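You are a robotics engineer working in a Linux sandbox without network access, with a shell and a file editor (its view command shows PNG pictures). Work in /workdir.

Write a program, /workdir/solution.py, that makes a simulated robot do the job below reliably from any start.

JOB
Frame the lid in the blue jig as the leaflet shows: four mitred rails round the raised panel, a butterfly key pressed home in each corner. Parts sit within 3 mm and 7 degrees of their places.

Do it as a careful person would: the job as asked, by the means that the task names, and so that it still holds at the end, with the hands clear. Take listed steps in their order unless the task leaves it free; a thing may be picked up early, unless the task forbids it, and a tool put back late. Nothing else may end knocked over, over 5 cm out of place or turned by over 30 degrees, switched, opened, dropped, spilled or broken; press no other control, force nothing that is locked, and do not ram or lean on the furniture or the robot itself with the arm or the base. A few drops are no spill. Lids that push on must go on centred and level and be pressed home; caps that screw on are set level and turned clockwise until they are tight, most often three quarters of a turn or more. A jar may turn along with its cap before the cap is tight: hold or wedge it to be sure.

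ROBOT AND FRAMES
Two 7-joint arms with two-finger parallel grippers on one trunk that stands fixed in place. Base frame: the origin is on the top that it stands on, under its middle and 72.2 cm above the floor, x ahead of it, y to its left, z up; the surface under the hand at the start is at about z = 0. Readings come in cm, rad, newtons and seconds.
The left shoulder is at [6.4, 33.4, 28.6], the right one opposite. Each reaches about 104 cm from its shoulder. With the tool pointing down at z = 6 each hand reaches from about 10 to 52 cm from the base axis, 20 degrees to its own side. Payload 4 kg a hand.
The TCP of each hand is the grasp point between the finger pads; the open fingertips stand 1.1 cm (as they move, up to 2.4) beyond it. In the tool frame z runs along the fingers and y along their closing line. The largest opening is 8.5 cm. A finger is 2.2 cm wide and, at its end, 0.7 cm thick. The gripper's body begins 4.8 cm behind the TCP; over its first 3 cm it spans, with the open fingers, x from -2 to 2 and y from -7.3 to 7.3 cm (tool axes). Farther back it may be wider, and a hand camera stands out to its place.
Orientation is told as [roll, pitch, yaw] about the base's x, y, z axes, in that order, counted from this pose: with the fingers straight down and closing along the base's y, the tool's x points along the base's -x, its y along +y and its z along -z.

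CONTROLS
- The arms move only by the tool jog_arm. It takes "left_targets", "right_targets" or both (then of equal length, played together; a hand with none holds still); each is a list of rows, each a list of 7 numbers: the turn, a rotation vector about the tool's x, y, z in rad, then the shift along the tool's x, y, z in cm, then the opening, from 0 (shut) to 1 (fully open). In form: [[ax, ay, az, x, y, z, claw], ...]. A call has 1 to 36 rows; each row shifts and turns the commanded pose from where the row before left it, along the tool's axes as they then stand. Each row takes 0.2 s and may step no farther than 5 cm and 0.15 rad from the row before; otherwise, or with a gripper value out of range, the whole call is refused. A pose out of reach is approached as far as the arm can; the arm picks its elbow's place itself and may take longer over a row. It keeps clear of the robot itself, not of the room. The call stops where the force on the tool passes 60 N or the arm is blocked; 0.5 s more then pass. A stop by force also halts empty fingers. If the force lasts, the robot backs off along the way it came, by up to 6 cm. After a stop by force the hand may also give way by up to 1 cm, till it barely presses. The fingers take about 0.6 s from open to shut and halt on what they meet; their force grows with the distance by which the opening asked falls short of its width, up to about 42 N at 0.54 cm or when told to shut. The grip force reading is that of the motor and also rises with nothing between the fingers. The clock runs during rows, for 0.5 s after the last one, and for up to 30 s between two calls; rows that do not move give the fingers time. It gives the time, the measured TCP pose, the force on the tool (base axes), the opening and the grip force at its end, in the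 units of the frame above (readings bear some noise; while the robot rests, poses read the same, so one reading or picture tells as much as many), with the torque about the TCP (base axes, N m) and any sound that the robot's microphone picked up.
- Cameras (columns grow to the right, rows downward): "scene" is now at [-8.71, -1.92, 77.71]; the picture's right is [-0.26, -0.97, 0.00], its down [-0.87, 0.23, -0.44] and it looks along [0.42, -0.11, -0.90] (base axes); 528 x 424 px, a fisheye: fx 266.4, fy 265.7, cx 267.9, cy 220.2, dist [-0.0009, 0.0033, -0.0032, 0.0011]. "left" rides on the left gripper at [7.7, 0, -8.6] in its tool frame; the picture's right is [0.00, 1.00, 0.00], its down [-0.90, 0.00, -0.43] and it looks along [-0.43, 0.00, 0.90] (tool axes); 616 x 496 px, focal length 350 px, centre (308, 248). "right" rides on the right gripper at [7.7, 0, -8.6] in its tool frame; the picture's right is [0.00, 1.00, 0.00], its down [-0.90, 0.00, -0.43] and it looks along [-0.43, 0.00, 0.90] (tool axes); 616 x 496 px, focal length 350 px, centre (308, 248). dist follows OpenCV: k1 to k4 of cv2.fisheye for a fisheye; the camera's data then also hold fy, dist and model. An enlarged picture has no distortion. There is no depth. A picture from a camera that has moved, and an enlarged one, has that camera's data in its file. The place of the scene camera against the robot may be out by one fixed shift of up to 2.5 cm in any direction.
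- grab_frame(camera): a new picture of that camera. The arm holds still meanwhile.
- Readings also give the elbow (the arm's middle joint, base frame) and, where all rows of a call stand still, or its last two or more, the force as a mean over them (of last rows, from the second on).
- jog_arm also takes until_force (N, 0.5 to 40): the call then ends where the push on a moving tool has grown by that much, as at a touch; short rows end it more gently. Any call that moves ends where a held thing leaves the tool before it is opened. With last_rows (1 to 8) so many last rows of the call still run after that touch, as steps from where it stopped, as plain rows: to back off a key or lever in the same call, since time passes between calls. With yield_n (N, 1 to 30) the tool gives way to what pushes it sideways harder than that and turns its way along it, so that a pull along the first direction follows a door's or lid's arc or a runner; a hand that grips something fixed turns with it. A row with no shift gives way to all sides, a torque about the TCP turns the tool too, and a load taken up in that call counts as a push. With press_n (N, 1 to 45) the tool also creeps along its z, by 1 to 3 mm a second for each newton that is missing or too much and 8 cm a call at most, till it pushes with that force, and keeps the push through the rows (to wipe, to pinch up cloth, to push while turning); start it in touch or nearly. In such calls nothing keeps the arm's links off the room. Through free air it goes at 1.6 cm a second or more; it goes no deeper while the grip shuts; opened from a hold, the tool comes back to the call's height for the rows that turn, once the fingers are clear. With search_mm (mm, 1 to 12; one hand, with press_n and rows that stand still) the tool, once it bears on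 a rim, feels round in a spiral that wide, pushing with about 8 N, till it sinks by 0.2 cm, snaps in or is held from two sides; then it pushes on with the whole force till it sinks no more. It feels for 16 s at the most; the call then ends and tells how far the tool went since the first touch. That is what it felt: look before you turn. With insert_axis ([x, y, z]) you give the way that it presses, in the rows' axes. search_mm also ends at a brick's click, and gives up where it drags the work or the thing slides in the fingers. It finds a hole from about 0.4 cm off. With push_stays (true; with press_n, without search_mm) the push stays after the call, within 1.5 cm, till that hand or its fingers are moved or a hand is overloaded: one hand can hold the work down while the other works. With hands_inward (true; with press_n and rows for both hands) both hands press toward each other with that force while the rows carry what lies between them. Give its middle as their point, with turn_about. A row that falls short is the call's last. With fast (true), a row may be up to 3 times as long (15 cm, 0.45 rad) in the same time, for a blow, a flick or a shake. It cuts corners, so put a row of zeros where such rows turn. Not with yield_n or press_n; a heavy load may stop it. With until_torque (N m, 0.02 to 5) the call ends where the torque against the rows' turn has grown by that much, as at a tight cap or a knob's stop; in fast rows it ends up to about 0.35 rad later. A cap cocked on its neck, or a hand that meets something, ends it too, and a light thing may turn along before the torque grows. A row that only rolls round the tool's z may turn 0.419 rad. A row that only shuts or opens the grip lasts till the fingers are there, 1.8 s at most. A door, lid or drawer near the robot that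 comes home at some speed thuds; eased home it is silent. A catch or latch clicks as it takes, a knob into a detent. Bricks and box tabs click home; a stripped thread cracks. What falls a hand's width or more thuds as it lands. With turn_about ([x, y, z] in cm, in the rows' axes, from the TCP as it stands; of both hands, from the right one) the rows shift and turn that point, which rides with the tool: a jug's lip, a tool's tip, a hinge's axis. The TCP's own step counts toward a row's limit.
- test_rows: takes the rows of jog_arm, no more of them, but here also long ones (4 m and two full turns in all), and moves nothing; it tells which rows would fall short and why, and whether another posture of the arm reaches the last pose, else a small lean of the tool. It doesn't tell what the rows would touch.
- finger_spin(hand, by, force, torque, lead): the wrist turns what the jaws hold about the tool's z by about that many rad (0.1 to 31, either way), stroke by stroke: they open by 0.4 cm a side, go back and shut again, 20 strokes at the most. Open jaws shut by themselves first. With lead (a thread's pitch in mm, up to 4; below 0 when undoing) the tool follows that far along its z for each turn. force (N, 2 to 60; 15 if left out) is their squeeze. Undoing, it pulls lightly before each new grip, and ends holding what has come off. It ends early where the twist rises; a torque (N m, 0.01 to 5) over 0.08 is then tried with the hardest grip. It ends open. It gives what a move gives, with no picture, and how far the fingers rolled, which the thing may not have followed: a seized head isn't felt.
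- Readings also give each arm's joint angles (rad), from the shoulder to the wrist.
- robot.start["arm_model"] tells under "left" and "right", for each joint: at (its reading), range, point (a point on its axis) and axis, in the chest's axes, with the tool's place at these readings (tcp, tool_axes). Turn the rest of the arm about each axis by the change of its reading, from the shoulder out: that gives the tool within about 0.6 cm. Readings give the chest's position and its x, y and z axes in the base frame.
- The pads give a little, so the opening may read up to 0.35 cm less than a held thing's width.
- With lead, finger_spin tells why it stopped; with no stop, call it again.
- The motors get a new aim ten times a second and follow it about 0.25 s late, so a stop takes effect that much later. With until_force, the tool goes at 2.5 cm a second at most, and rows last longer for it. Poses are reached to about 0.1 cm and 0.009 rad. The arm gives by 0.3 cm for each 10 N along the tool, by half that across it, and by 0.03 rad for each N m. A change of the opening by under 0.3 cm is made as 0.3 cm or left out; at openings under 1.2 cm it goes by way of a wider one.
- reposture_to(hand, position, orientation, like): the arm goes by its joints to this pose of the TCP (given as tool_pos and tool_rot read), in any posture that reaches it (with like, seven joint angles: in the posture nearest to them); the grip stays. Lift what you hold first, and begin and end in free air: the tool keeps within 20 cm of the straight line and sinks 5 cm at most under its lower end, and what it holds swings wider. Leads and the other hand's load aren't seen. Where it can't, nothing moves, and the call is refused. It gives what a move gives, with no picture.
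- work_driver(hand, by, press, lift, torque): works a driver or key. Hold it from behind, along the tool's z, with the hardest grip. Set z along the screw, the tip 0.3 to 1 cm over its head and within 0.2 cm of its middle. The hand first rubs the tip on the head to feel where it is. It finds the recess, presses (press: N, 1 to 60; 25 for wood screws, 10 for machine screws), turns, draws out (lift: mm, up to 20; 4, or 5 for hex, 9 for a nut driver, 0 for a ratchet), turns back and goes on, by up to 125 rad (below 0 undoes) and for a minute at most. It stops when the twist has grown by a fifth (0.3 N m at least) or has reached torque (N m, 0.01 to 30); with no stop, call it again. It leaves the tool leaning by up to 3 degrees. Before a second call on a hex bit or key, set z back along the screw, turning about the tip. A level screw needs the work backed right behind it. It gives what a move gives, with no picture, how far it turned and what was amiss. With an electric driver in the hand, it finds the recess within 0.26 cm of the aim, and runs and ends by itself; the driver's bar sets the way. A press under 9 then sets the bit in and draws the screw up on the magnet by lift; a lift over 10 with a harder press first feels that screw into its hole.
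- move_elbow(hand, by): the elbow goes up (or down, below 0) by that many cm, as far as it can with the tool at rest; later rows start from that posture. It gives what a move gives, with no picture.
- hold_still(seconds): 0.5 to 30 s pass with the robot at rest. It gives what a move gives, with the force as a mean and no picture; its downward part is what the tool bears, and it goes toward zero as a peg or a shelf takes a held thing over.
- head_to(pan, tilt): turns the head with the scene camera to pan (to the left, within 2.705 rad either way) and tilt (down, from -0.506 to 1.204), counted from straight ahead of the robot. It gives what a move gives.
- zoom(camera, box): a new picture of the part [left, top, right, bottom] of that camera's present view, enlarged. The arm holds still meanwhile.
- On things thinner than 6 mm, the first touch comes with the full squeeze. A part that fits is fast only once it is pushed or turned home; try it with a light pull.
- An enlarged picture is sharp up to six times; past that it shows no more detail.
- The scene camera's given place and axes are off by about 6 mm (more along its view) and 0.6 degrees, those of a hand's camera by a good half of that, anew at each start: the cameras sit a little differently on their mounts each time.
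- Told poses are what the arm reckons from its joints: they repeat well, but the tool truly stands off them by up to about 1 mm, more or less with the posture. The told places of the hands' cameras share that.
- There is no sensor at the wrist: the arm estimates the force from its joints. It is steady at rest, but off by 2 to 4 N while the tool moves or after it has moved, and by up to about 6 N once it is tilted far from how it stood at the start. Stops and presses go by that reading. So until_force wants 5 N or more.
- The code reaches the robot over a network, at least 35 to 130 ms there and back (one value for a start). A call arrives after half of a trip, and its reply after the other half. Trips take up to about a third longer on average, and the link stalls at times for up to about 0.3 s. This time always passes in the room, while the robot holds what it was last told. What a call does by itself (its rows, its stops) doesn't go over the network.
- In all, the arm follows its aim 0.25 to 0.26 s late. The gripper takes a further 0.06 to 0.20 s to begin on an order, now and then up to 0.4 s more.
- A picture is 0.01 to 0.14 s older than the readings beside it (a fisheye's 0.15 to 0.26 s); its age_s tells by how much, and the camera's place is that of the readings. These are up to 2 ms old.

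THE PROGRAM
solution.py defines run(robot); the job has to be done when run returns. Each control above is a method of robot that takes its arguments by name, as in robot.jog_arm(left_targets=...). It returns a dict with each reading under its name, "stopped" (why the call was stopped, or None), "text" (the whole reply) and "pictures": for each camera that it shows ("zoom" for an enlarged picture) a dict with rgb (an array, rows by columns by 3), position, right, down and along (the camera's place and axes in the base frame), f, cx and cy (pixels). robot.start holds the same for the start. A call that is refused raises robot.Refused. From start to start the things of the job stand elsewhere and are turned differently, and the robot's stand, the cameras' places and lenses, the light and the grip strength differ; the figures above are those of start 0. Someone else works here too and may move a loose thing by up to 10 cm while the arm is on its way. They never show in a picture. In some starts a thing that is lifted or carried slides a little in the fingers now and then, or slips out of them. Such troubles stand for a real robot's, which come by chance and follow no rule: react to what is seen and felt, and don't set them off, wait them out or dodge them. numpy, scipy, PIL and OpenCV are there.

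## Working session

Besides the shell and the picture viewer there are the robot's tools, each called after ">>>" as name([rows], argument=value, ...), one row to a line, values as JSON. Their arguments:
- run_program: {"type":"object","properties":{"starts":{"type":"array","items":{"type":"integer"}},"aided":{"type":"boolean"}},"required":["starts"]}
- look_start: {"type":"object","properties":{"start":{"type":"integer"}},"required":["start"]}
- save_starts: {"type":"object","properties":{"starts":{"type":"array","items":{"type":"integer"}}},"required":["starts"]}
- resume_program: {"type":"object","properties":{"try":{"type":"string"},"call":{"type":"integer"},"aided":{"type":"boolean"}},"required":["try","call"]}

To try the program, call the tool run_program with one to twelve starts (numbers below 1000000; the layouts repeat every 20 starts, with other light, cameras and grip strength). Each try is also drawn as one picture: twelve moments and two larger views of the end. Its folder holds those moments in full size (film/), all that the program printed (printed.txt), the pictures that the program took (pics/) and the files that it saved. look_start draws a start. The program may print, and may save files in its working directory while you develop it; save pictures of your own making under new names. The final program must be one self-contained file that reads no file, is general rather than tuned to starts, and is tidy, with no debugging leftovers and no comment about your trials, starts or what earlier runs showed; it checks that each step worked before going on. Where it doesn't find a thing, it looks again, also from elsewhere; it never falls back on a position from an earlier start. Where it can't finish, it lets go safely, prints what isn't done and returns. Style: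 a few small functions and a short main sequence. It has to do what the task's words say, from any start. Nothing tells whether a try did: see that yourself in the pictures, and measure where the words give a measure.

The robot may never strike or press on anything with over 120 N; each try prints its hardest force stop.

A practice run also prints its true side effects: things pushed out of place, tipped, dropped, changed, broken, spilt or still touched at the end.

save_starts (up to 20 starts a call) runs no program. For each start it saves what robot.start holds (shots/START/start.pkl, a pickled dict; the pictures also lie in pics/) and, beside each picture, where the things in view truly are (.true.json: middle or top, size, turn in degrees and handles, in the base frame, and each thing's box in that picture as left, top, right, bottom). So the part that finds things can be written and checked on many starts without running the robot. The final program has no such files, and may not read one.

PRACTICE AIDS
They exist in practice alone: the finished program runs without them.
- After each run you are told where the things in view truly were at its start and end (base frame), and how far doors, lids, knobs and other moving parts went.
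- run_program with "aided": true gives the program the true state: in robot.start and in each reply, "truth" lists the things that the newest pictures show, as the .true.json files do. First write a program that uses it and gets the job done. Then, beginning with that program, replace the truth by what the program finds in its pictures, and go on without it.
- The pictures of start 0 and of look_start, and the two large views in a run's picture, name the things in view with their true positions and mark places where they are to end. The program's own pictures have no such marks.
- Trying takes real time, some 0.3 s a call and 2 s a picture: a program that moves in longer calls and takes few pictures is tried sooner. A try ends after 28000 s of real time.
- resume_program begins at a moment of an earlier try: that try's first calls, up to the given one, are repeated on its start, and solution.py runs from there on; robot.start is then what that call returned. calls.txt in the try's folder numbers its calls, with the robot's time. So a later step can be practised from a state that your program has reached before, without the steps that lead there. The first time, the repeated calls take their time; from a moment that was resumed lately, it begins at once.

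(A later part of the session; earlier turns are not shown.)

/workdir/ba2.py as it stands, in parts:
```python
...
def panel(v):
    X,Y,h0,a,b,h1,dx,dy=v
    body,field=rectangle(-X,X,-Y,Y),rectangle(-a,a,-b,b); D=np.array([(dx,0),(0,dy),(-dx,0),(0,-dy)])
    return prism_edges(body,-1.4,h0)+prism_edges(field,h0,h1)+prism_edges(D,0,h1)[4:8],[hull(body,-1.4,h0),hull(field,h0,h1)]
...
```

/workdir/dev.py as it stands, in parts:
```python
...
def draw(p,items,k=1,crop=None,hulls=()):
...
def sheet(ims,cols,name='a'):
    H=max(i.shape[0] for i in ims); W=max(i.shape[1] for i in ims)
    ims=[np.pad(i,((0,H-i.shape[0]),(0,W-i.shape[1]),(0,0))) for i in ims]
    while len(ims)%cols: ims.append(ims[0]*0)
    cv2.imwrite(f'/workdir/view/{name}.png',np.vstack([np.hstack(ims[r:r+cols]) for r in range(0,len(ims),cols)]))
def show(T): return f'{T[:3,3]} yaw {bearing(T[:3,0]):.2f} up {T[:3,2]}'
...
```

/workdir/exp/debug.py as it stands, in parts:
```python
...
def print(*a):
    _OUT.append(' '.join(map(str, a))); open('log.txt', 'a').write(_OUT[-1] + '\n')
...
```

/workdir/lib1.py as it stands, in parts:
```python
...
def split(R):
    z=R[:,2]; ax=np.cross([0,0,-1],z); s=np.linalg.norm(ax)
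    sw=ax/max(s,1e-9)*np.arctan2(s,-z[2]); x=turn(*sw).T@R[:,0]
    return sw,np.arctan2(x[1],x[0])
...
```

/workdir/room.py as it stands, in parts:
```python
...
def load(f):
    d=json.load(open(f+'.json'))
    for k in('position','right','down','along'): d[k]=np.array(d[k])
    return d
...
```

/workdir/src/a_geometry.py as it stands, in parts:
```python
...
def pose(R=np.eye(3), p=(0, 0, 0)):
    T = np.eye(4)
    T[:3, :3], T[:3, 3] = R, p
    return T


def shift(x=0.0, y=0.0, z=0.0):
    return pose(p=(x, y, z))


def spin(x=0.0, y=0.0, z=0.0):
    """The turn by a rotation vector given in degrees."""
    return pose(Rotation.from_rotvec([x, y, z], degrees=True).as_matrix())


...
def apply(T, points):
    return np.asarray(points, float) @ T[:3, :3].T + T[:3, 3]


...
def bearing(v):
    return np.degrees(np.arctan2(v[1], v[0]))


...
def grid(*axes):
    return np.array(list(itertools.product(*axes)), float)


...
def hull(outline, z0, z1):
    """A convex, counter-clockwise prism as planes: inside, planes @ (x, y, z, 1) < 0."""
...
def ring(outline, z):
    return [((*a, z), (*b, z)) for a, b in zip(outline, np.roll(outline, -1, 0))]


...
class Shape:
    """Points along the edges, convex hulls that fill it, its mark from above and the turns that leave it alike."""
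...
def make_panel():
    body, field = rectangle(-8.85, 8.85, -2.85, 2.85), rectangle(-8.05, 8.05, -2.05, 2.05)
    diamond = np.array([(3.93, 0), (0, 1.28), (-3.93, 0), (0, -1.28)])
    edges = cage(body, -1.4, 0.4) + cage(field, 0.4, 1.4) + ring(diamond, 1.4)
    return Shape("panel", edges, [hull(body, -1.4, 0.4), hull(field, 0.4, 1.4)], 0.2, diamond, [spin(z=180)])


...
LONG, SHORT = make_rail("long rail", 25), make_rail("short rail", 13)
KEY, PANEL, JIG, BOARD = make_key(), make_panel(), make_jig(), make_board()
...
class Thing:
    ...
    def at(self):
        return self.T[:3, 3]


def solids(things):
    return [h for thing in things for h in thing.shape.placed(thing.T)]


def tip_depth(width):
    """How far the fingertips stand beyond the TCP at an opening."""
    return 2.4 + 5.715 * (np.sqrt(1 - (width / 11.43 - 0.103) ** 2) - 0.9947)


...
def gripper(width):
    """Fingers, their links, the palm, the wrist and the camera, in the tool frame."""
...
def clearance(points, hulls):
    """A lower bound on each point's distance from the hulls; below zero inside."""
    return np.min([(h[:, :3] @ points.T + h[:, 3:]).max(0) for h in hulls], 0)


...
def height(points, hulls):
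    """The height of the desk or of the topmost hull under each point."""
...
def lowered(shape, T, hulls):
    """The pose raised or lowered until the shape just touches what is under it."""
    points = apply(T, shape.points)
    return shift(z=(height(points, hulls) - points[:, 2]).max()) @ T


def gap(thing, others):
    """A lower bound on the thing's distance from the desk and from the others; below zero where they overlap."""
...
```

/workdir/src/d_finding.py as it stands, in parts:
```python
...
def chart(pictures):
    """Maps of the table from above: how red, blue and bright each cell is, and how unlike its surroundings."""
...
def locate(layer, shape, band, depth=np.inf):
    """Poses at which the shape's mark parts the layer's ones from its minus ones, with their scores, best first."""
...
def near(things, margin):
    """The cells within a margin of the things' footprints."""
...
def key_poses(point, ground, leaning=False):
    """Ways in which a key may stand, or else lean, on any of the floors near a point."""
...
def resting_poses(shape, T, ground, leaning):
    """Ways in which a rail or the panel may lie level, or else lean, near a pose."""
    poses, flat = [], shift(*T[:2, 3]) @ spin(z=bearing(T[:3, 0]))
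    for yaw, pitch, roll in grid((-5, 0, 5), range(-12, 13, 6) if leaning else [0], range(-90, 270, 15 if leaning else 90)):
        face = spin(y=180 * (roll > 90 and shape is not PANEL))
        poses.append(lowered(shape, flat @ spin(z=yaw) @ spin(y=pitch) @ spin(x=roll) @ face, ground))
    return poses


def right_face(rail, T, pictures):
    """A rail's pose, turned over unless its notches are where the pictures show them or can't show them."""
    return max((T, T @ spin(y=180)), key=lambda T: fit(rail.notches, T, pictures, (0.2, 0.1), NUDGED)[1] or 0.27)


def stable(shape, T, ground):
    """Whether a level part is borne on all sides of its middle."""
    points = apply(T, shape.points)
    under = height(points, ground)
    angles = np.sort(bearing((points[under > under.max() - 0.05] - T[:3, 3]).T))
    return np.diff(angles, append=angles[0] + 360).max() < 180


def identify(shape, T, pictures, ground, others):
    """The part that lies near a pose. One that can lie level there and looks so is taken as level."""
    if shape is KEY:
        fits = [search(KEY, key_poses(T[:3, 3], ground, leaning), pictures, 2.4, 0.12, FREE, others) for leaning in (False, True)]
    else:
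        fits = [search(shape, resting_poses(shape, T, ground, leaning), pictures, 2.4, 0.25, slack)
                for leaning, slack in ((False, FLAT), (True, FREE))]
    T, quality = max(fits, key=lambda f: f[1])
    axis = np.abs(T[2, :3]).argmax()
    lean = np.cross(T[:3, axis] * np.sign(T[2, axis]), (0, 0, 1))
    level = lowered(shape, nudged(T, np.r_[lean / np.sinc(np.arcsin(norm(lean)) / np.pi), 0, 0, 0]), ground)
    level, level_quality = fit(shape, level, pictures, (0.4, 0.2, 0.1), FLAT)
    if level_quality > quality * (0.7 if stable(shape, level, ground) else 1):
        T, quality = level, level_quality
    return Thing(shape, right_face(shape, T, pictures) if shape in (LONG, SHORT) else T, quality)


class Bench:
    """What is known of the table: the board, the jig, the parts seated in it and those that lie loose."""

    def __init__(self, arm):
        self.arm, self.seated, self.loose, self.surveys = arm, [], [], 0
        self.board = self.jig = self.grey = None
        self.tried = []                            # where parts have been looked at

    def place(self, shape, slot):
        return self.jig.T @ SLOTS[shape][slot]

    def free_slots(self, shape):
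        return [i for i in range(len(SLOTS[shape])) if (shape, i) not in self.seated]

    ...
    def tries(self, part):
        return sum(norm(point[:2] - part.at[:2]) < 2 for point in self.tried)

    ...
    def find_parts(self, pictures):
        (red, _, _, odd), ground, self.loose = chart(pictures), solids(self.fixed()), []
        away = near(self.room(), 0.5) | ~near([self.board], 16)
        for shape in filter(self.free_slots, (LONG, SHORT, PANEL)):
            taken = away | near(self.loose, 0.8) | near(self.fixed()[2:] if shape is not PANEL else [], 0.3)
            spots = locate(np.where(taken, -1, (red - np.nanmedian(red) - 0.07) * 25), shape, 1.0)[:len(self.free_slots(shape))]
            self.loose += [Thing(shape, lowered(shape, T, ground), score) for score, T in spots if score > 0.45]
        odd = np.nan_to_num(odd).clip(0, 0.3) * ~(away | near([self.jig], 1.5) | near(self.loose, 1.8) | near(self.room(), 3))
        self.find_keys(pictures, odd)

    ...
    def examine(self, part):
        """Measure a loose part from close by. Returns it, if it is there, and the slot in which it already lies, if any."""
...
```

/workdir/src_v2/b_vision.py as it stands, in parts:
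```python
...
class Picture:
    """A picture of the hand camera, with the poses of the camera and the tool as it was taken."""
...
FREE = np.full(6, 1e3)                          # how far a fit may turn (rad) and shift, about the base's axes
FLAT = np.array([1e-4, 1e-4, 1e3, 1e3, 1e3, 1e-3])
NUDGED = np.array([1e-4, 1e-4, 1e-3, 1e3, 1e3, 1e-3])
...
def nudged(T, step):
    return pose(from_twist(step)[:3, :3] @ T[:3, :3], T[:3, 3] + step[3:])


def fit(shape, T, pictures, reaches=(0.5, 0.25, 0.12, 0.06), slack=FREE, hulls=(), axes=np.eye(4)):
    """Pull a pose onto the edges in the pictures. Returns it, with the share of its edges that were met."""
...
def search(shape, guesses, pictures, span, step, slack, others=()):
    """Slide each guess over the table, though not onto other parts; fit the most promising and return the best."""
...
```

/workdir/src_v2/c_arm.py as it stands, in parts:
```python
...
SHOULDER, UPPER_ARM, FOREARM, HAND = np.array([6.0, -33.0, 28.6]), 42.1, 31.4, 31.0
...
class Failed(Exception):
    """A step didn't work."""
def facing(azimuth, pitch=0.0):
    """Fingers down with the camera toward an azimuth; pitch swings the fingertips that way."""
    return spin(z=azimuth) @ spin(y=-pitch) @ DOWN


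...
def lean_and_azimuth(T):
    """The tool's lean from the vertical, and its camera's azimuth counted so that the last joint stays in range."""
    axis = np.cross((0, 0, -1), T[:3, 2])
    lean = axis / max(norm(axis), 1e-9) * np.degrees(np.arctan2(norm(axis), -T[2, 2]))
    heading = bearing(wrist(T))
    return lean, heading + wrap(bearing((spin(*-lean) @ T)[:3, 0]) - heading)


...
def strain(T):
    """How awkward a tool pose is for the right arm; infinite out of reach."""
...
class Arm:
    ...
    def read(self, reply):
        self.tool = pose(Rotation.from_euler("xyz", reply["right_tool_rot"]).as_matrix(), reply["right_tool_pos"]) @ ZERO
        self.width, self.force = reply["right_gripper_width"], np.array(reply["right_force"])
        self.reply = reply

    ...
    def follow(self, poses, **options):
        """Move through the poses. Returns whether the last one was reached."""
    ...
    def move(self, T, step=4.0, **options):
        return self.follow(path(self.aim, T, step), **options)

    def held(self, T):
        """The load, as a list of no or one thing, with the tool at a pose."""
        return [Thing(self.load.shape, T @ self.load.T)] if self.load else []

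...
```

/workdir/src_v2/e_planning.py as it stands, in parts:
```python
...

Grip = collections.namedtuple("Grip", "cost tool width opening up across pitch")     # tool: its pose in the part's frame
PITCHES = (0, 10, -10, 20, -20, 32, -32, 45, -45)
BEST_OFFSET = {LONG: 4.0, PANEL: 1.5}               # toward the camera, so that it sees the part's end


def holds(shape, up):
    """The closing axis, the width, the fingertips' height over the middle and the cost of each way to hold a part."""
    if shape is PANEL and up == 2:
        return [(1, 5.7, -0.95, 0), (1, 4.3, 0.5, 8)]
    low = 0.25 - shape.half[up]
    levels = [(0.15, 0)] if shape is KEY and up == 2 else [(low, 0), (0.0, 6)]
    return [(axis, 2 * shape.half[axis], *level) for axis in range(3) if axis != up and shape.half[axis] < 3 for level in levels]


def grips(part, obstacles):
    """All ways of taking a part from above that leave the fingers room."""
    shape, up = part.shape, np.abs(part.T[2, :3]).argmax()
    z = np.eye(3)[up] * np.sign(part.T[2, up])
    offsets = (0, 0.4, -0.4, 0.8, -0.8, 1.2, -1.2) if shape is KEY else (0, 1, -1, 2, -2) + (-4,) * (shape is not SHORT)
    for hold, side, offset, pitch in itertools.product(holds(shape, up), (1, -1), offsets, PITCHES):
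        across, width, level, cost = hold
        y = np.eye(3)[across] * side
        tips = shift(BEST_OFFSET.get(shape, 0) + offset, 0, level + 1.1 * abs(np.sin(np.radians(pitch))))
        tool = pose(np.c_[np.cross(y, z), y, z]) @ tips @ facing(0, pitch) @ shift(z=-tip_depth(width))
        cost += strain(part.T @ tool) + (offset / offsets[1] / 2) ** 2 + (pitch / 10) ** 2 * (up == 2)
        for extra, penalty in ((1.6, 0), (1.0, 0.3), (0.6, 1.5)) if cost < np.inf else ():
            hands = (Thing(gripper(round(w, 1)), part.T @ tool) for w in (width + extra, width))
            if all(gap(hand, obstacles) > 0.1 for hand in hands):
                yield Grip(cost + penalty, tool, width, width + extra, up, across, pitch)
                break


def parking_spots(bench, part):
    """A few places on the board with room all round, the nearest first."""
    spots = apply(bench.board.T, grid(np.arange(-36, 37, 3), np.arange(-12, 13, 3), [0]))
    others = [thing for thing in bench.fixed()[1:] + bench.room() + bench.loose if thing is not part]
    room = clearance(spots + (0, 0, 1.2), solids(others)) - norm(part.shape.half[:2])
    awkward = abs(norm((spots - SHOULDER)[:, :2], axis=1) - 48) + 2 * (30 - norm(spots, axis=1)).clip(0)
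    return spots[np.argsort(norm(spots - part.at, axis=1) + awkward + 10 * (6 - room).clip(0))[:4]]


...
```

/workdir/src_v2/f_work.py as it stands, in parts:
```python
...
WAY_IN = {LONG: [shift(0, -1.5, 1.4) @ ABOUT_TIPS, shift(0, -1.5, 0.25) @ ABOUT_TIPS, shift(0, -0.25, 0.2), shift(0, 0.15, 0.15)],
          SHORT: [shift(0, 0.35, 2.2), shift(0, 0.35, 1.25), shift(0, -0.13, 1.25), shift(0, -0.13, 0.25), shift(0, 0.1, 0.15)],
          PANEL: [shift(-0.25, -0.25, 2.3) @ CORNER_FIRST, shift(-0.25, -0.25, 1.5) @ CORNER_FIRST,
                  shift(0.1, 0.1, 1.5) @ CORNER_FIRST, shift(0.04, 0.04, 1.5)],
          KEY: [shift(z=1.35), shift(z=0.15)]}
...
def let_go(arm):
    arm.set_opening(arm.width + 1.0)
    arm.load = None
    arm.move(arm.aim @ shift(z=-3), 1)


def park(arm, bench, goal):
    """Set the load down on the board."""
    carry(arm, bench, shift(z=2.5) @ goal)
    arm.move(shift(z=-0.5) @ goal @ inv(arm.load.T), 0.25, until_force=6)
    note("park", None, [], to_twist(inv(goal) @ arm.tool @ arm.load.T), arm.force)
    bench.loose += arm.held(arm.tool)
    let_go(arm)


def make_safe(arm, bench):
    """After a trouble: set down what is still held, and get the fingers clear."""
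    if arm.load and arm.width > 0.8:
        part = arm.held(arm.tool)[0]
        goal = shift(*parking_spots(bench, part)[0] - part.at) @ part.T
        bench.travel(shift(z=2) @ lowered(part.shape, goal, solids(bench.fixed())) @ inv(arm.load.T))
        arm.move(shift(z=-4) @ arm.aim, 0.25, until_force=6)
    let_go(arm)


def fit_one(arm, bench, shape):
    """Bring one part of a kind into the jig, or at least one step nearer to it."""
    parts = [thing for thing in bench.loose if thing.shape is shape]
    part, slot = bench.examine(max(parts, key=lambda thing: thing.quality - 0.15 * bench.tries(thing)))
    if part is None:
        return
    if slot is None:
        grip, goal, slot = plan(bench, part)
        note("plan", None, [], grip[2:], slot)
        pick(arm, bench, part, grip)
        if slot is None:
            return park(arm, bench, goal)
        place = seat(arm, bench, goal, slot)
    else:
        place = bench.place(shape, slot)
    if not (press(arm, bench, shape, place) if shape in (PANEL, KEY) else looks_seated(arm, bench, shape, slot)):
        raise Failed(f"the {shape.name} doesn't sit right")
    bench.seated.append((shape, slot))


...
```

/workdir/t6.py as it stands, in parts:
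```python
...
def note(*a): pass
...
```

View /workdir/view/a.png

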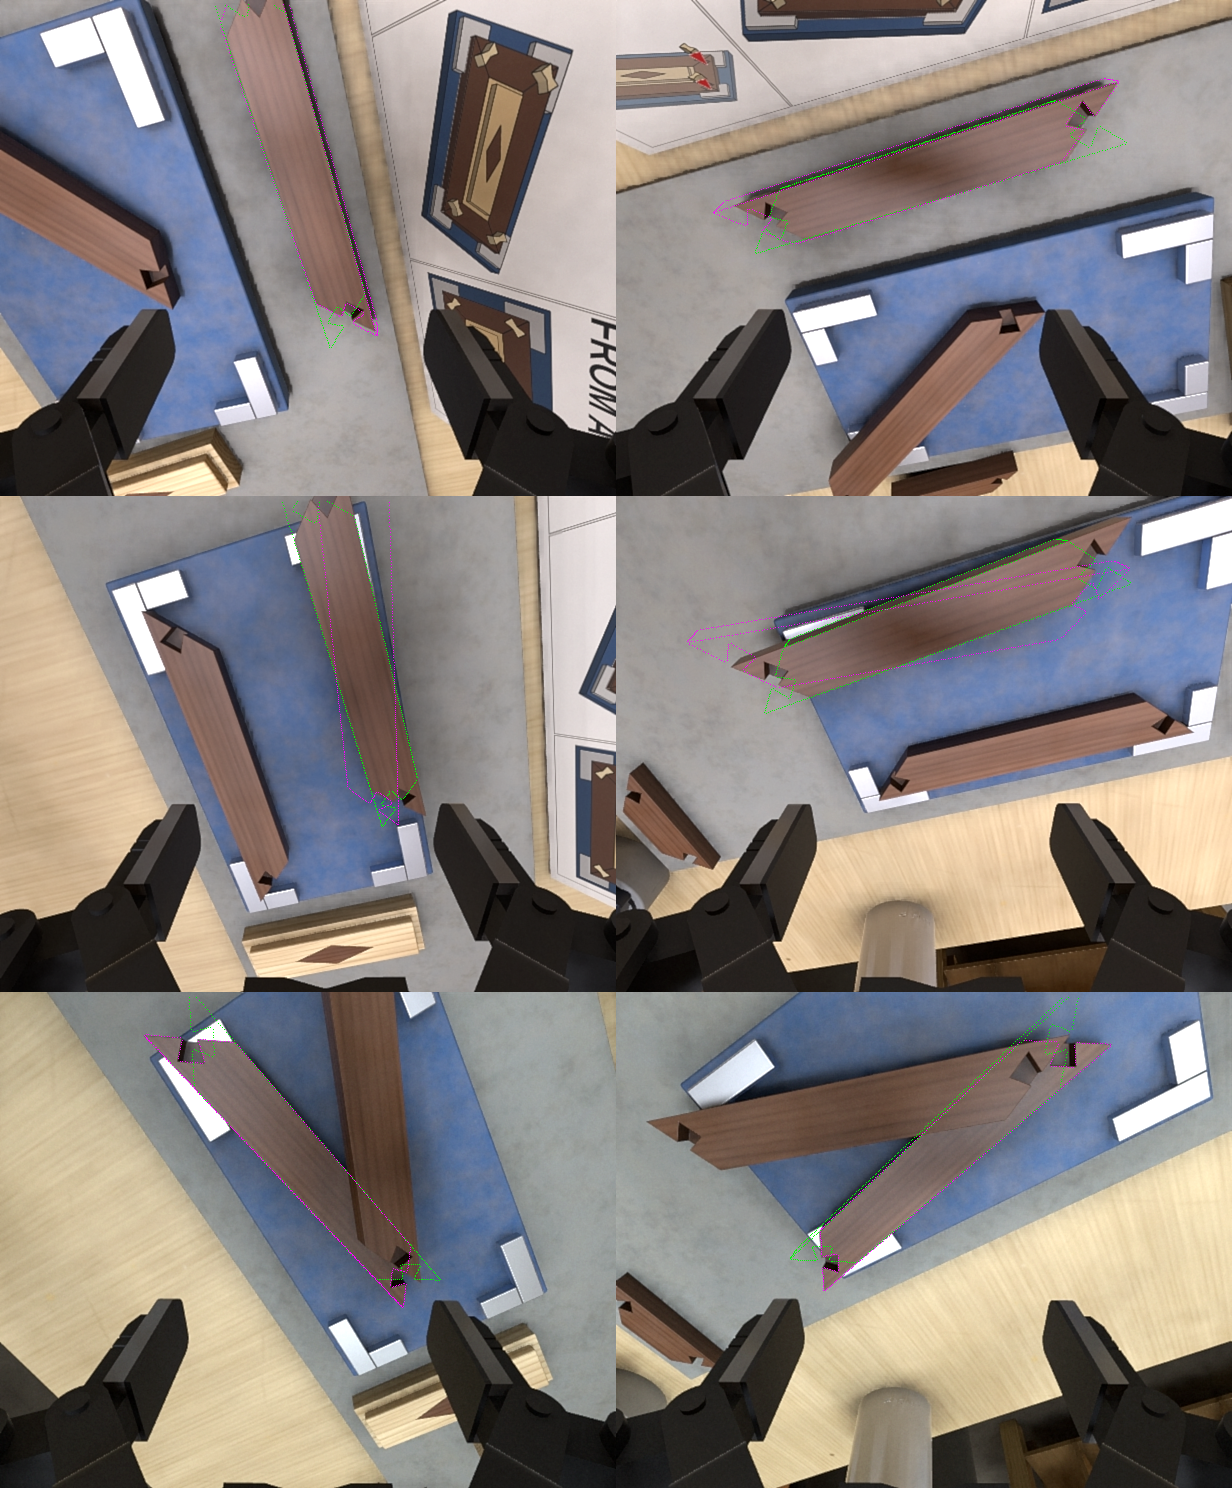

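```bash
cd /workdir && python - <<'E'
def sub(f,a,b):
    s=open(f).read(); assert s.count(a)==1,(f,a,s.count(a)); open(f,'w').write(s.replace(a,b))
sub('src/d_finding.py','''    for yaw, pitch, roll in grid((-5, 0, 5), range(-12, 13, 6) if leaning else [0], range(-90, 270, 15 if leaning else 90)):
''','''    pitches, rolls = (range(-12, 13, 6), range(-90, 270, 15)) if leaning else ([0], range(-90, 270, 90))
    for yaw, pitch, roll in grid(range(-10, 11, 2), pitches, rolls):
''')
E
(OMP_NUM_THREADS=1 timeout 560 python t13.py 0 2 > /tmp/a0 2>&1 & OMP_NUM_THREADS=1 timeout 560 python t13.py 1 2 > /tmp/a1 2>&1; wait); cat /tmp/a0 /tmp/a1 | grep -c ok; cat /tmp/a0 /tmp/a1 | grep -v '^ok'; tail -2 /tmp/a0
```

```text
154
BAD 022_start8 121 short rail d 0.15 (was 0.15) tilt 15/18 q 0.84  3.2s
BAD 026_start11 76 long rail d 0.22 (was 0.22) tilt 11/4 q 0.75  4.0s
BAD 026_start9 166 long rail d 1.21 (was 1.22) tilt 11/0 q 0.71  4.2s
BAD 026_start9 213 long rail d 0.61 (was 1.01) tilt 11/0 q 0.66  4.1s
BAD 026_start9 358 short rail d 0.06 (was 0.09) tilt 11/16 q 0.80  3.2s
BAD 021_start3 105 short rail d 0.03 (was 0.04) tilt 13/17 q 0.72  3.0s
BAD 022_start3 106 short rail d 0.06 (was 0.06) tilt 12/17 q 0.72  2.8s
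BAD 026_start9 146 long rail d 0.98 (was 1.28) tilt 11/0 q 0.62  4.1s
BAD 026_start9 434 panel d 0.41 (was 0.41) tilt 18/19 q 0.73  4.9s
BAD 026_start9 358 short rail d 0.06 (was 0.09) tilt 11/16 q 0.80  3.2s
ok  026_start9 409 panel d 0.10 (was 0.10) tilt 0/0 q 0.58  5.0s
```

```bash
cd /workdir && cat > t14.py <<'E'
from dev import *
rows=pickle.load(open('data/exams.pkl','rb'))
def P(d):
    d=dict(d); d['rgb']=cv2.imdecode(d['jpg'],1); return Picture(d,d['tool'],d['width'],d.get('mount',np.eye(4)))
ims=[]
for run,call in (('026_start9',146),('026_start9',166)):
    r=[r for r in rows if r['run']==run and r['call']==call][0]
    truth=r['pics'][-1]['truth']; pics=[P(d) for d in r['pics']]
    t=min([t for t in truth if r['name'].split()[0] in t['name']],key=lambda t:norm(r['T'][:3,3]-t['centre']))
    T=shift(*t['centre'])@spin(z=t['yaw']+180); print(t, show(r['T']))
    for sl in (FLAT,FREE):
        F,q=fit(LONG,T,pics,(0.4,0.2,0.1),sl); print(show(F),q,[round(fit(LONG,F,[p],(0.1,),NUDGED)[1],2) for p in pics])
    fixed=[]
    for u in truth:
        if 'jig' in u['name']: fixed.append(Thing(JIG,shift(*u['centre'][:2],3.2)@spin(z=u['yaw'])))
        if 'board' in u['name']: fixed.append(Thing(BOARD,shift(*u['centre'][:2],1.2)@spin(z=u['yaw'])))
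    for leaning,sl in ((False,FLAT),(True,FREE)):
        G=resting_poses(LONG,r['T'],solids(fixed),leaning); X,q=search(LONG,G,pics,2.4,0.25,sl); print('  search',show(X),q, sorted({round(g[2,3],1) for g in G})[:6])
    for p in pics: ims.append(draw(p,[(LONG,F)]))
sheet(ims,2)
E
python t14.py
```

```text
{'name': 'long mitred rail', 'centre': [49.2, -11.7, 2.1], 'size': [25.0, 3.6, 1.8], 'yaw': 137.0, 'tilt': 0, 'foot_top_z': [1.2, 3.0]} [ 49.09  -11.215   3.277] yaw -42.64 up [-0.105 -0.151  0.983]
[ 49.222 -11.727   2.1  ] yaw -42.59 up [ 0. -0.  1.] 0.509881464310467 [0.84, 0.71]
[ 49.298 -11.718   2.34 ] yaw -42.67 up [0.058 0.038 0.998] 0.6476017953890146 [0.84, 0.51]
  search [ 49.223 -11.726   2.1  ] yaw -42.58 up [ 0. -0.  1.] 0.5090249448828281 [np.float64(2.1), np.float64(3.0)]
  search [50.682 -9.061  3.448] yaw -43.12 up [-0.691 -0.72   0.058] 0.5130924706016841 [np.float64(2.1), np.float64(2.5), np.float64(2.9), np.float64(3.0), np.float64(3.1), np.float64(3.2)]
{'name': 'long mitred rail', 'centre': [49.2, -11.7, 2.1], 'size': [25.0, 3.6, 1.8], 'yaw': 137.0, 'tilt': 0, 'foot_top_z': [1.2, 3.0]} [ 49.077 -11.213   3.214] yaw -42.63 up [-0.11  -0.145  0.983]
[ 49.222 -11.727   2.1  ] yaw -42.58 up [ 0. -0.  1.] 0.5346406578377144 [0.85, 0.71]
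[ 49.285 -11.734   2.305] yaw -42.56 up [0.059 0.043 0.997] 0.6088852328391349 [0.84, 0.66]
  search [ 49.222 -11.727   2.1  ] yaw -42.58 up [ 0. -0.  1.] 0.5337291369048394 [np.float64(2.1), np.float64(3.0)]
  search [51.174 -9.703  3.814] yaw 137.20 up [-0.671 -0.733  0.111] 0.4910680819494395 [np.float64(2.1), np.float64(2.5), np.float64(2.9), np.float64(3.0), np.float64(3.1), np.float64(3.2)]
```

View /workdir/view/a.png

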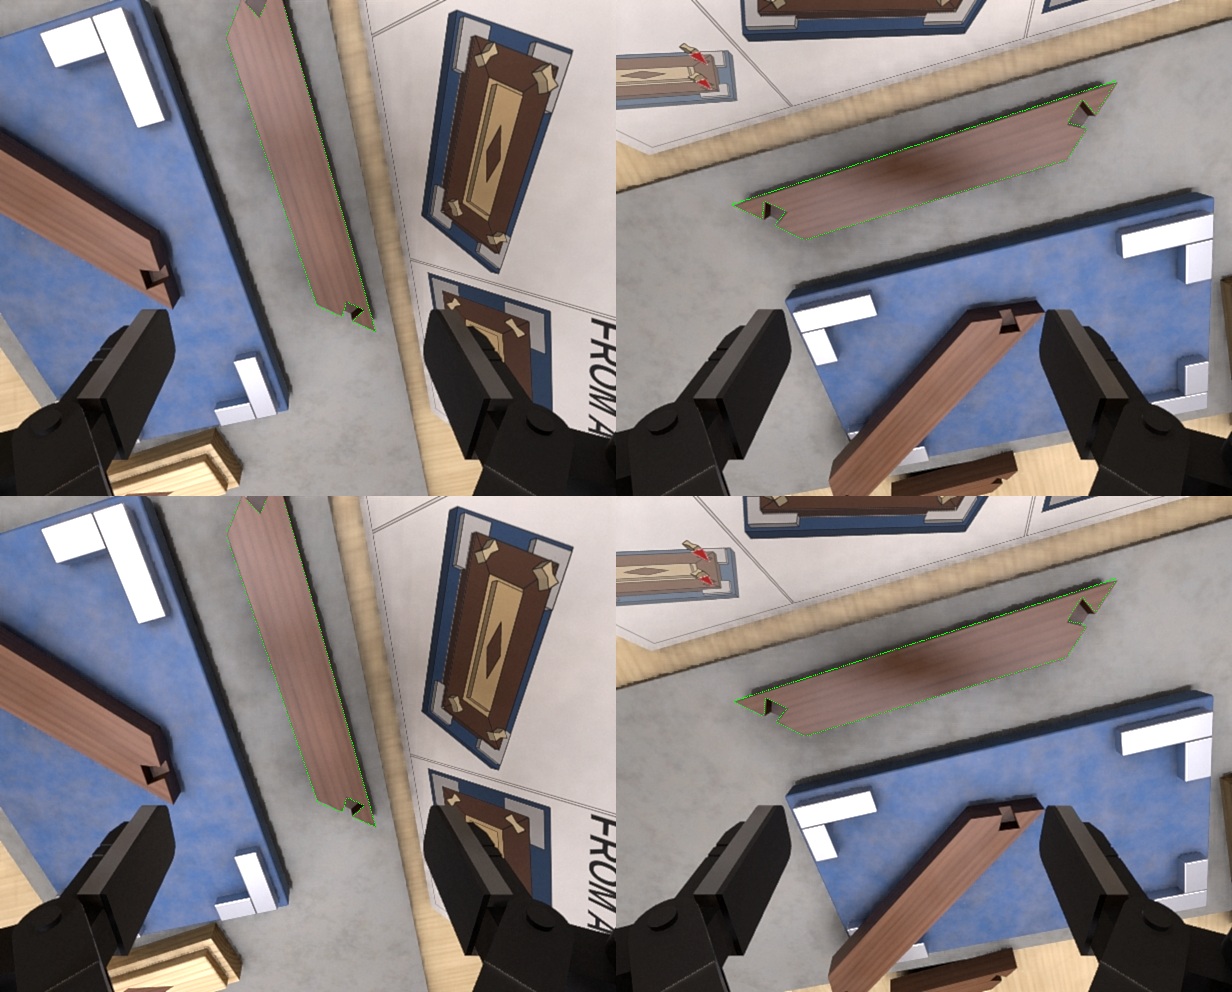

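```bash
cd /workdir && python - <<'E'
def sub(f,a,b):
    s=open(f).read(); assert s.count(a)==1,(f,a,s.count(a)); open(f,'w').write(s.replace(a,b))
A,D,P,W='src/a_geometry.py','src/d_finding.py','src/e_planning.py','src/f_work.py'
s=open(D).read()
i,j=s.index('def stable'),s.index('class Bench')
s=s[:i]+'''def stable(shape, T, ground):
    """Whether a part lies level and is borne on all sides of its middle."""
    points = apply(T, shape.points)
    under = height(points, ground)
    angles = np.sort(bearing((points[under > under.max() - 0.05] - T[:3, 3]).T))
    return np.abs(T[2, :3]).max() > 0.99999 and np.diff(angles, append=angles[0] + 360).max() < 180


def levelled(shape, T, ground):
    axis = np.abs(T[2, :3]).argmax()
    lean = np.cross(T[:3, axis] * np.sign(T[2, axis]), (0, 0, 1))
    return lowered(shape, nudged(T, np.r_[lean / np.sinc(np.arcsin(norm(lean)) / np.pi), 0, 0, 0]), ground)


def identify(shape, T, pictures, ground, others):
    """The part that lies near a pose. One that can lie level there and looks so is taken as level."""
    if shape is KEY:
        fits = [search(KEY, key_poses(T[:3, 3], ground, leaning), pictures, 2.4, 0.12, FREE, others) for leaning in (False, True)]
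    else:
        fits = [search(shape, resting_poses(shape, T, ground, leaning), pictures, 2.4, 0.25, slack)
                for leaning, slack in ((False, FLAT), (True, FREE))]
    merit = lambda f: f[1] / (0.7 if stable(shape, f[0], ground) else 1)
    best = max(fits, key=merit)
    T, quality = max(best, fit(shape, levelled(shape, best[0], ground), pictures, (0.4, 0.2, 0.1), FLAT), key=merit)
    return Thing(shape, right_face(shape, T, pictures) if shape in (LONG, SHORT) else T, quality)


'''+s[j:]
open(D,'w').write(s)

# an overturned panel shows no diamond
sub(A,'''    return Shape("panel", edges, [hull(body, -1.4, 0.4), hull(field, 0.4, 1.4)], 0.2, diamond, [spin(z=180)])
''','''    panel = Shape("panel", edges, [hull(body, -1.4, 0.4), hull(field, 0.4, 1.4)], 0.2, diamond, [spin(z=180)])
    panel.back = Shape("back", ring(body, 0), [], 1, body)
    return panel
''')
sub(D,'''        (red, _, _, odd), ground, self.loose = chart(pictures), solids(self.fixed()), []
''','''        (red, blue, _, odd), ground, self.loose = chart(pictures), solids(self.fixed()), []
''')
sub(D,'''        odd = np.nan_to_num(odd)''','''        if self.free_slots(PANEL) and not any(thing.shape is PANEL for thing in self.loose):
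            yellow = np.where(near(self.loose + self.fixed()[2:], 0), 0, (self.grey[1] - blue - 0.08) * 20)
            spots = locate(np.where(away, 1, yellow), PANEL.back, 1.0)[:1]
            self.loose += [Thing(PANEL, lowered(PANEL, T, ground), score) for score, T in spots if score > 0.3]
        odd = np.nan_to_num(odd)''')

s=open(P).read()
i=s.index('Grip =')
s=s[:i]+'''Grip = collections.namedtuple("Grip", "cost tool width opening up across pitch")     # tool: its pose in the part's frame
PITCHES = (0, 10, -10, 20, -20, 32, -32, 45, -45)
STUB = 4.5                                         # how near its end a part is held to be turned over
STEEP = 70                                         # how steeply it then hangs as its far end comes down


def overturned(part):
    return part.shape is not KEY and part.T[2, 2] < -0.7


def holds(part, up):
    """The closing axis, the width, the fingertips' height over the middle and the cost of each way to hold a part."""
    shape = part.shape
    if shape is PANEL and up == 2 and not overturned(part):
        return [(1, 5.7, -0.95, 0), (1, 4.3, 0.5, 8)]
    low = 0.25 - shape.half[up]
    levels = [(0.15, 0)] if shape is KEY and up == 2 else [(low, 0), (0.0, 6)]
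    return [(axis, 2 * shape.half[axis], *level) for axis in range(3) if axis != up and shape.half[axis] < 3 for level in levels]


def stations(part):
    """Where along a part to hold it, and at what cost. Off its middle toward the camera, that sees its end."""
    if overturned(part):
        return [(part.shape.half[0] - STUB - 0.8, 0)]
    best, step, counts = {LONG: (4, 1, (-4, -2, -1, 0, 1, 2)), SHORT: (0, 1, range(-2, 3)),
                          PANEL: (1.5, 1, (-4, -2, -1, 0, 1, 2)), KEY: (0, 0.4, range(-3, 4))}[part.shape]
    return [(best + step * n, n * n / 4) for n in counts]


def grips(part, obstacles):
    """All ways of taking a part from above that leave the fingers room."""
    up = np.abs(part.T[2, :3]).argmax()
    z = np.eye(3)[up] * np.sign(part.T[2, up])
    for hold, side, (offset, off_centre), pitch in itertools.product(holds(part, up), (1, -1), stations(part), PITCHES):
        across, width, level, cost = hold
        y = np.eye(3)[across] * side
        tips = shift(offset, 0, level + 1.1 * abs(np.sin(np.radians(pitch))))
        tool = pose(np.c_[np.cross(y, z), y, z]) @ tips @ facing(0, pitch) @ shift(z=-tip_depth(width))
        cost += strain(part.T @ tool) + off_centre + (pitch / 10) ** 2 * (up == 2 and not overturned(part))
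        for extra, penalty in ((1.6, 0), (1.0, 0.3), (0.6, 1.5)) if cost < np.inf else ():
            hands = (Thing(gripper(round(w, 1)), part.T @ tool) for w in (width + extra, width))
            if all(gap(hand, obstacles) > 0.1 for hand in hands):
                yield Grip(cost + penalty, tool, width, width + extra, up, across, pitch)
                break


def parking_places(bench, part, azimuth):
    """The best few places on the board for a part that lies along an azimuth, each with its cost."""
    spots = apply(bench.board.T, grid(np.arange(-36, 37, 3), np.arange(-12, 13, 3), [1.2]))
    others = solids([thing for thing in bench.fixed()[1:] + bench.room() + bench.loose if thing is not part])
    along = [spots + apply(spin(z=azimuth), (x, 0, 0)) for x in np.linspace(-1, 1, 7) * part.shape.half[0]]
    room = np.min([clearance(points, others) for points in along], 0) - part.shape.half[1]
    overhang = np.max([clearance(points - (0, 0, 1.8), solids([bench.board])) for points in along], 0).clip(0)
    awkward = abs(norm((spots - SHOULDER)[:, :2], axis=1) - 48) + 2 * (30 - norm(spots, axis=1)).clip(0)
    costs = (norm(spots - part.at, axis=1) + awkward + 10 * (6 - room).clip(0) + 10 * overhang) / 10
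    return [(costs[i], shift(*spots[i]) @ spin(z=azimuth)) for i in np.argsort(costs)[:4]]


def turns(part, grip):
    """Tool poses in a parking place that bring a part nearer to standing as it should, each with its cost."""
    yield 60, facing(0, grip.pitch)
    if part.shape is KEY and 2 not in (grip.up, grip.across) and grip.pitch < -15:
        yield 20, facing(0, 62)
    if part.shape is not KEY and grip.across == 2:
        yield 20, spin(x=-42 * grip.tool[2, 1]) @ facing(0, grip.pitch)
    if overturned(part) and grip.pitch < -30:
        yield 20, shift(0.85 * part.shape.half[0]) @ facing(0, grip.pitch + 180 - STEEP)


def goals(bench, part, grip, places):
    """Where a grip can bring a part: into a slot, else into a better attitude, else to a roomier place."""
    standing = grip.up == 2 and grip.across == (part.shape is not KEY)
    for i, alike in itertools.product(bench.free_slots(part.shape) if standing else (), part.shape.alike):
        goal = bench.place(part.shape, i) @ alike
        if (goal @ grip.tool)[2, 2] < 0:
            yield 0, goal, i
    for cost, turn in turns(part, grip):
        turned = lowered(part.shape, turn @ inv(pose(grip.tool[:3, :3])), [])
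        yield from ((cost + extra, shift(z=-1.2) @ place @ turned, None) for extra, place in places)


def plan(bench, part):
    """The best grip on a part, the pose to bring it to, and the number of the slot if that is one."""
    obstacles = bench.obstacles(part)
    places = [place for azimuth in range(0, 360, 30) for place in parking_places(bench, part, azimuth)]
    chance = np.random.default_rng(len(bench.tried))
    whim = 3 * max(0, bench.tries(part) - 1)       # try something else where it went wrong before
    options = [(grip.cost + cost + strain(goal @ grip.tool) + whim * chance.random(), grip, goal, slot)
               for grip in sorted(grips(part, obstacles), key=lambda grip: grip.cost)[:60]
               for cost, goal, slot in goals(bench, part, grip, places)]
    for cost, grip, goal, slot in sorted(options, key=lambda option: option[0]):
        if slot is None:
            goal = lowered(part.shape, goal, solids(bench.fixed()))
        raised = shift(z=0 if slot is None else WAY_IN[part.shape][-1][2, 3] + 0.2)
        hand = Thing(gripper(round(grip.width + 0.6, 1)), raised @ goal @ grip.tool)
        if cost < np.inf and gap(hand, obstacles) > 0.1:
            return grip, goal, slot
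    raise Failed(f"the {part.shape.name} can't be gripped where it lies")
'''
open(P,'w').write(s)

sub(W,'''def park(arm, bench, goal):
    """Set the load down on the board."""
''','''def lay_down(arm):
    """Lead the jaws back and down in an arc: a load that stands on its far end swivels in them till it lies flat."""
    lean, azimuth = lean_and_azimuth(arm.aim)
    pads, length = shift(z=tip_depth(arm.width) - 0.8), 2 * arm.load.shape.half[0] - STUB
    arc = lambda angle: length * np.array([-1.25 * np.cos(np.radians(angle)), 0, np.sin(np.radians(angle))])
    start = shift(*(arm.aim @ pads)[:3, 3]) @ spin(z=azimuth)
    arm.follow([start @ shift(*arc(STEEP * f) - arc(STEEP)) @ facing(0, 20 + f * (norm(lean) - 20)) @ inv(pads)
                for f in np.linspace(1, 0.1, 36)])
    note("laid", None, [], arm.tool[:3, 3], arm.force, arm.width)
    arm.move(shift(z=-3) @ arm.aim, 0.25, until_force=8)
    note("laid", None, [], arm.tool[:3, 3], arm.force, arm.width)


def park(arm, bench, goal):
    """Set the load down on the board."""
''')
sub(W,'''    bench.loose += arm.held(arm.tool)
    let_go(arm)
''','''    bench.loose += arm.held(arm.tool)
    if arm.load.shape is not KEY and abs(goal[2, 0]) > 0.8:
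        lay_down(arm)
        bench.loose.clear()
    let_go(arm)
''')
sub(W,'''        goal = shift(*parking_spots(bench, part)[0] - part.at) @ part.T
''','''        place = parking_places(bench, part, bearing(part.T[:3, 0]))[0][1]
        goal = shift(*place[:3, 3] - part.at) @ part.T
''')
sub(W,'''    part, slot = bench.examine(max(parts, key=lambda thing: thing.quality - 0.15 * bench.tries(thing)))
''','''    in_the_way = lambda thing: shape is not KEY and gap(thing, [Thing(JIG, shift(z=2) @ bench.jig.T)]) < 0
    part, slot = bench.examine(max(parts, key=lambda thing: thing.quality + 0.4 * in_the_way(thing) - 0.15 * bench.tries(thing)))
''')
E
(OMP_NUM_THREADS=1 timeout 560 python t13.py 0 2 > /tmp/a0 2>&1 & OMP_NUM_THREADS=1 timeout 560 python t13.py 1 2 > /tmp/a1 2>&1; wait); cat /tmp/a0 /tmp/a1 | grep -c ok; cat /tmp/a0 /tmp/a1 | grep -v '^ok'
```

```text
157
BAD 022_start8 121 short rail d 0.15 (was 0.15) tilt 15/18 q 0.84  3.5s
BAD 026_start11 76 long rail d 0.22 (was 0.22) tilt 11/4 q 0.75  3.9s
BAD 026_start9 358 short rail d 0.06 (was 0.09) tilt 11/16 q 0.80  2.7s
BAD 021_start3 105 short rail d 0.03 (was 0.04) tilt 13/17 q 0.72  3.7s
BAD 022_start3 106 short rail d 0.06 (was 0.06) tilt 12/17 q 0.72  3.2s
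BAD 026_start9 434 panel d 0.41 (was 0.41) tilt 18/19 q 0.73  4.6s
```

```bash
cd /workdir && cat > t15.py <<'E'
from dev import *
import re
class FakeArm: mount=np.eye(4)
txt=open('view/tab.txt').read().split('== ')[1:]
names={'long':LONG,'short':SHORT,'raised':PANEL,'maple':KEY}
for block in txt:
    L=block.strip().split('\n'); s=int(L[0].split()[0])
    if len(sys.argv)>1 and str(s) not in sys.argv[1:]: continue
    b=Bench(FakeArm())
    for l in L[1:]:
        m=re.match(r'\s*(\w+).*?\[(.*?)\] \[.*?\] (\S+) (\S+)',l); at=np.array(eval(m[2])); yaw=float(m[3]); tilt=float(m[4])
        if m[1]=='blue': b.jig=Thing(JIG,shift(*at[:2],3.2)@spin(z=yaw))
        elif m[1]=='lid': b.board=Thing(BOARD,shift(*at[:2],1.2)@spin(z=yaw))
        elif m[1] in names and tilt==0: b.loose.append(Thing(names[m[1]],shift(*at)@spin(z=yaw)))
    t0=time.time()
    for shape in (LONG,SHORT,PANEL):
        for part in [t for t in b.loose if t.shape is shape]:
            T0=part.T; out=[]
            for roll in (180,90,-90):
                part.T=lowered(shape,T0@spin(x=roll),solids(b.fixed()))
                try:
                    g,goal,slot=plan(b,part)
                    out.append(f'{roll}: p{g.pitch} at {goal[:3,3].round(0)} zrow {goal[2,:3].round(2)} strain {strain(goal@g.tool):.1f} gap {gap(Thing(shape,shift(z=1.5)@goal),[t for t in b.obstacles(part)][1:]):.1f}')
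                except Failed: out.append('FAIL')
            print(s,shape.name,' | '.join(out))
            b.loose.remove(part); b.seated.append((shape,b.free_slots(shape)[0]))
        b.seated+= [(shape,i) for i in b.free_slots(shape)]
    print(round(time.time()-t0))
E
timeout 500 python t15.py 0 1 5 9 | cut -c1-230
```

```text
0 long rail 180: p-10 at [ 24. -15.   2.] zrow [-0. -0. -1.] strain 0.0 gap 2.7 | 90: p-10 at [37. -7.  5.] zrow [0.   0.74 0.67] strain 0.0 gap 0.7 | -90: p0 at [ 33. -11.   5.] zrow [ 0.   -0.74  0.67] strain 0.0 gap 0.8
0 long rail 180: p-45 at [21.  9. 13.] zrow [ 0.94 -0.    0.34] strain 0.6 gap 2.3 | 90: p-20 at [24. -2.  3.] zrow [-0.    0.74  0.67] strain 0.0 gap 2.7 | -90: p0 at [24. -2.  3.] zrow [ 0.   -0.74  0.67] strain 0.0 gap 2.7
0 short rail FAIL | 90: p-45 at [26. -0.  3.] zrow [-0.  1. -0.] strain 0.0 gap 2.7 | -90: p-45 at [26. -0.  3.] zrow [-0. -1.  0.] strain 0.0 gap 2.7
0 panel 180: p-45 at [ 54. -34.  10.] zrow [ 0.94 -0.    0.34] strain 0.1 gap 1.4 | 90: p0 at [ 52. -39.   4.] zrow [0. 1. 0.] strain 0.0 gap 2.7 | -90: p0 at [ 52. -39.   4.] zrow [ 0. -1.  0.] strain 0.0 gap 2.7
19
1 long rail 180: p-32 at [ 45. -18.  13.] zrow [ 0.94 -0.    0.34] strain 0.2 gap 2.7 | 90: p-10 at [ 23. -17.   4.] zrow [-0.    0.74  0.67] strain 0.0 gap 0.6 | -90: p-20 at [ 29. -15.   5.] zrow [-0.   -0.74  0.67] strain 0.1 g
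1 long rail 180: p-45 at [ 43. -16.  13.] zrow [ 0.94 -0.    0.34] strain 0.0 gap 2.7 | 90: p-20 at [ 19. -12.   3.] zrow [-0.    0.74  0.67] strain 0.0 gap 2.7 | -90: p-10 at [ 19. -12.   3.] zrow [-0.   -0.74  0.67] strain 0.0 g
1 short rail 180: p-10 at [ 19. -12.   2.] zrow [ 0.  0. -1.] strain 0.0 gap 2.7 | 90: p-20 at [ 19. -12.   3.] zrow [-0.    0.74  0.67] strain 0.0 gap 2.7 | -90: p-20 at [ 19. -12.   3.] zrow [-0.   -0.74  0.67] strain 0.0 gap 2.
1 short rail 180: p-45 at [16.  1.  8.] zrow [-0.94  0.    0.34] strain 0.3 gap 2.7 | 90: p0 at [21.  2.  3.] zrow [0. 1. 0.] strain 0.0 gap 2.7 | -90: p0 at [21.  2.  3.] zrow [ 0. -1.  0.] strain 0.0 gap 2.7
1 panel 180: p-45 at [ 53. -58.  10.] zrow [ 0.94 -0.    0.34] strain 0.2 gap 2.7 | 90: p-20 at [ 53. -55.   4.] zrow [ 0.  1. -0.] strain 0.0 gap 2.7 | -90: p0 at [ 53. -55.   4.] zrow [ 0. -1.  0.] strain 0.0 gap 2.7
28
5 long rail 180: p-32 at [31. 10. 12.] zrow [ 0.94 -0.    0.34] strain 0.2 gap 1.5 | 90: p-10 at [ 30. -14.   3.] zrow [-0.    0.74  0.67] strain 0.0 gap 2.7 | -90: p-20 at [45. -7.  4.] zrow [-0.   -0.74  0.67] strain 0.0 gap 0.6
5 long rail 180: p-45 at [31. 10. 12.] zrow [ 0.94 -0.    0.34] strain 0.0 gap 1.5 | 90: p0 at [ 28. -12.   3.] zrow [0.   0.74 0.67] strain 0.0 gap 2.7 | -90: p0 at [ 28. -12.   3.] zrow [ 0.   -0.74  0.67] strain 0.0 gap 2.7
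5 short rail 180: p-32 at [23. -5.  8.] zrow [ 0.94 -0.    0.34] strain 0.3 gap 2.7 | 90: p-20 at [30. -5.  3.] zrow [-0.    0.74  0.67] strain 0.0 gap 2.7 | -90: p-20 at [30. -5.  3.] zrow [-0.   -0.74  0.67] strain 0.0 gap 2.7
5 short rail 180: p-32 at [35. -4.  8.] zrow [ 0.94 -0.    0.34] strain 0.2 gap 2.7 | 90: p0 at [26.  7.  3.] zrow [0. 1. 0.] strain 0.0 gap 2.7 | -90: p0 at [26.  7.  3.] zrow [ 0. -1.  0.] strain 0.0 gap 2.7
5 panel 180: p-45 at [ 57. -35.  10.] zrow [-0.94  0.    0.34] strain 0.1 gap 1.8 | 90: p0 at [ 53. -41.   4.] zrow [0. 1. 0.] strain 0.0 gap 2.7 | -90: p0 at [ 53. -41.   4.] zrow [ 0. -1.  0.] strain 0.0 gap 2.7
30
9 long rail 180: p-32 at [33.  8. 12.] zrow [ 0.94 -0.    0.34] strain 0.0 gap 1.5 | 90: p0 at [ 30. -10.   4.] zrow [0.   0.74 0.67] strain 0.0 gap 0.6 | -90: p-20 at [36. -7.  5.] zrow [-0.   -0.74  0.67] strain 0.2 gap 0.6
9 long rail 180: p-45 at [15. -1. 13.] zrow [ 0.94 -0.    0.34] strain 1.4 gap 2.7 | 90: p0 at [26. -5.  3.] zrow [0.   0.74 0.67] strain 0.0 gap 2.7 | -90: p0 at [26. -5.  3.] zrow [ 0.   -0.74  0.67] strain 0.0 gap 2.7
9 short rail 180: p-45 at [31. 12.  6.] zrow [-0.94  0.    0.34] strain 0.7 gap 1.5 | 90: p0 at [24. 10.  3.] zrow [0. 1. 0.] strain 0.0 gap 2.7 | -90: p0 at [24. 10.  3.] zrow [ 0. -1.  0.] strain 0.0 gap 2.7
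9 panel 180: p-45 at [ 59. -37.  10.] zrow [ 0.94 -0.    0.34] strain 0.0 gap 2.7 | 90: p0 at [ 56. -44.   4.] zrow [0. 1. 0.] strain 0.0 gap 2.7 | -90: p-20 at [ 56. -44.   4.] zrow [-0. -1. -0.] strain 0.0 gap 2.7
23
```

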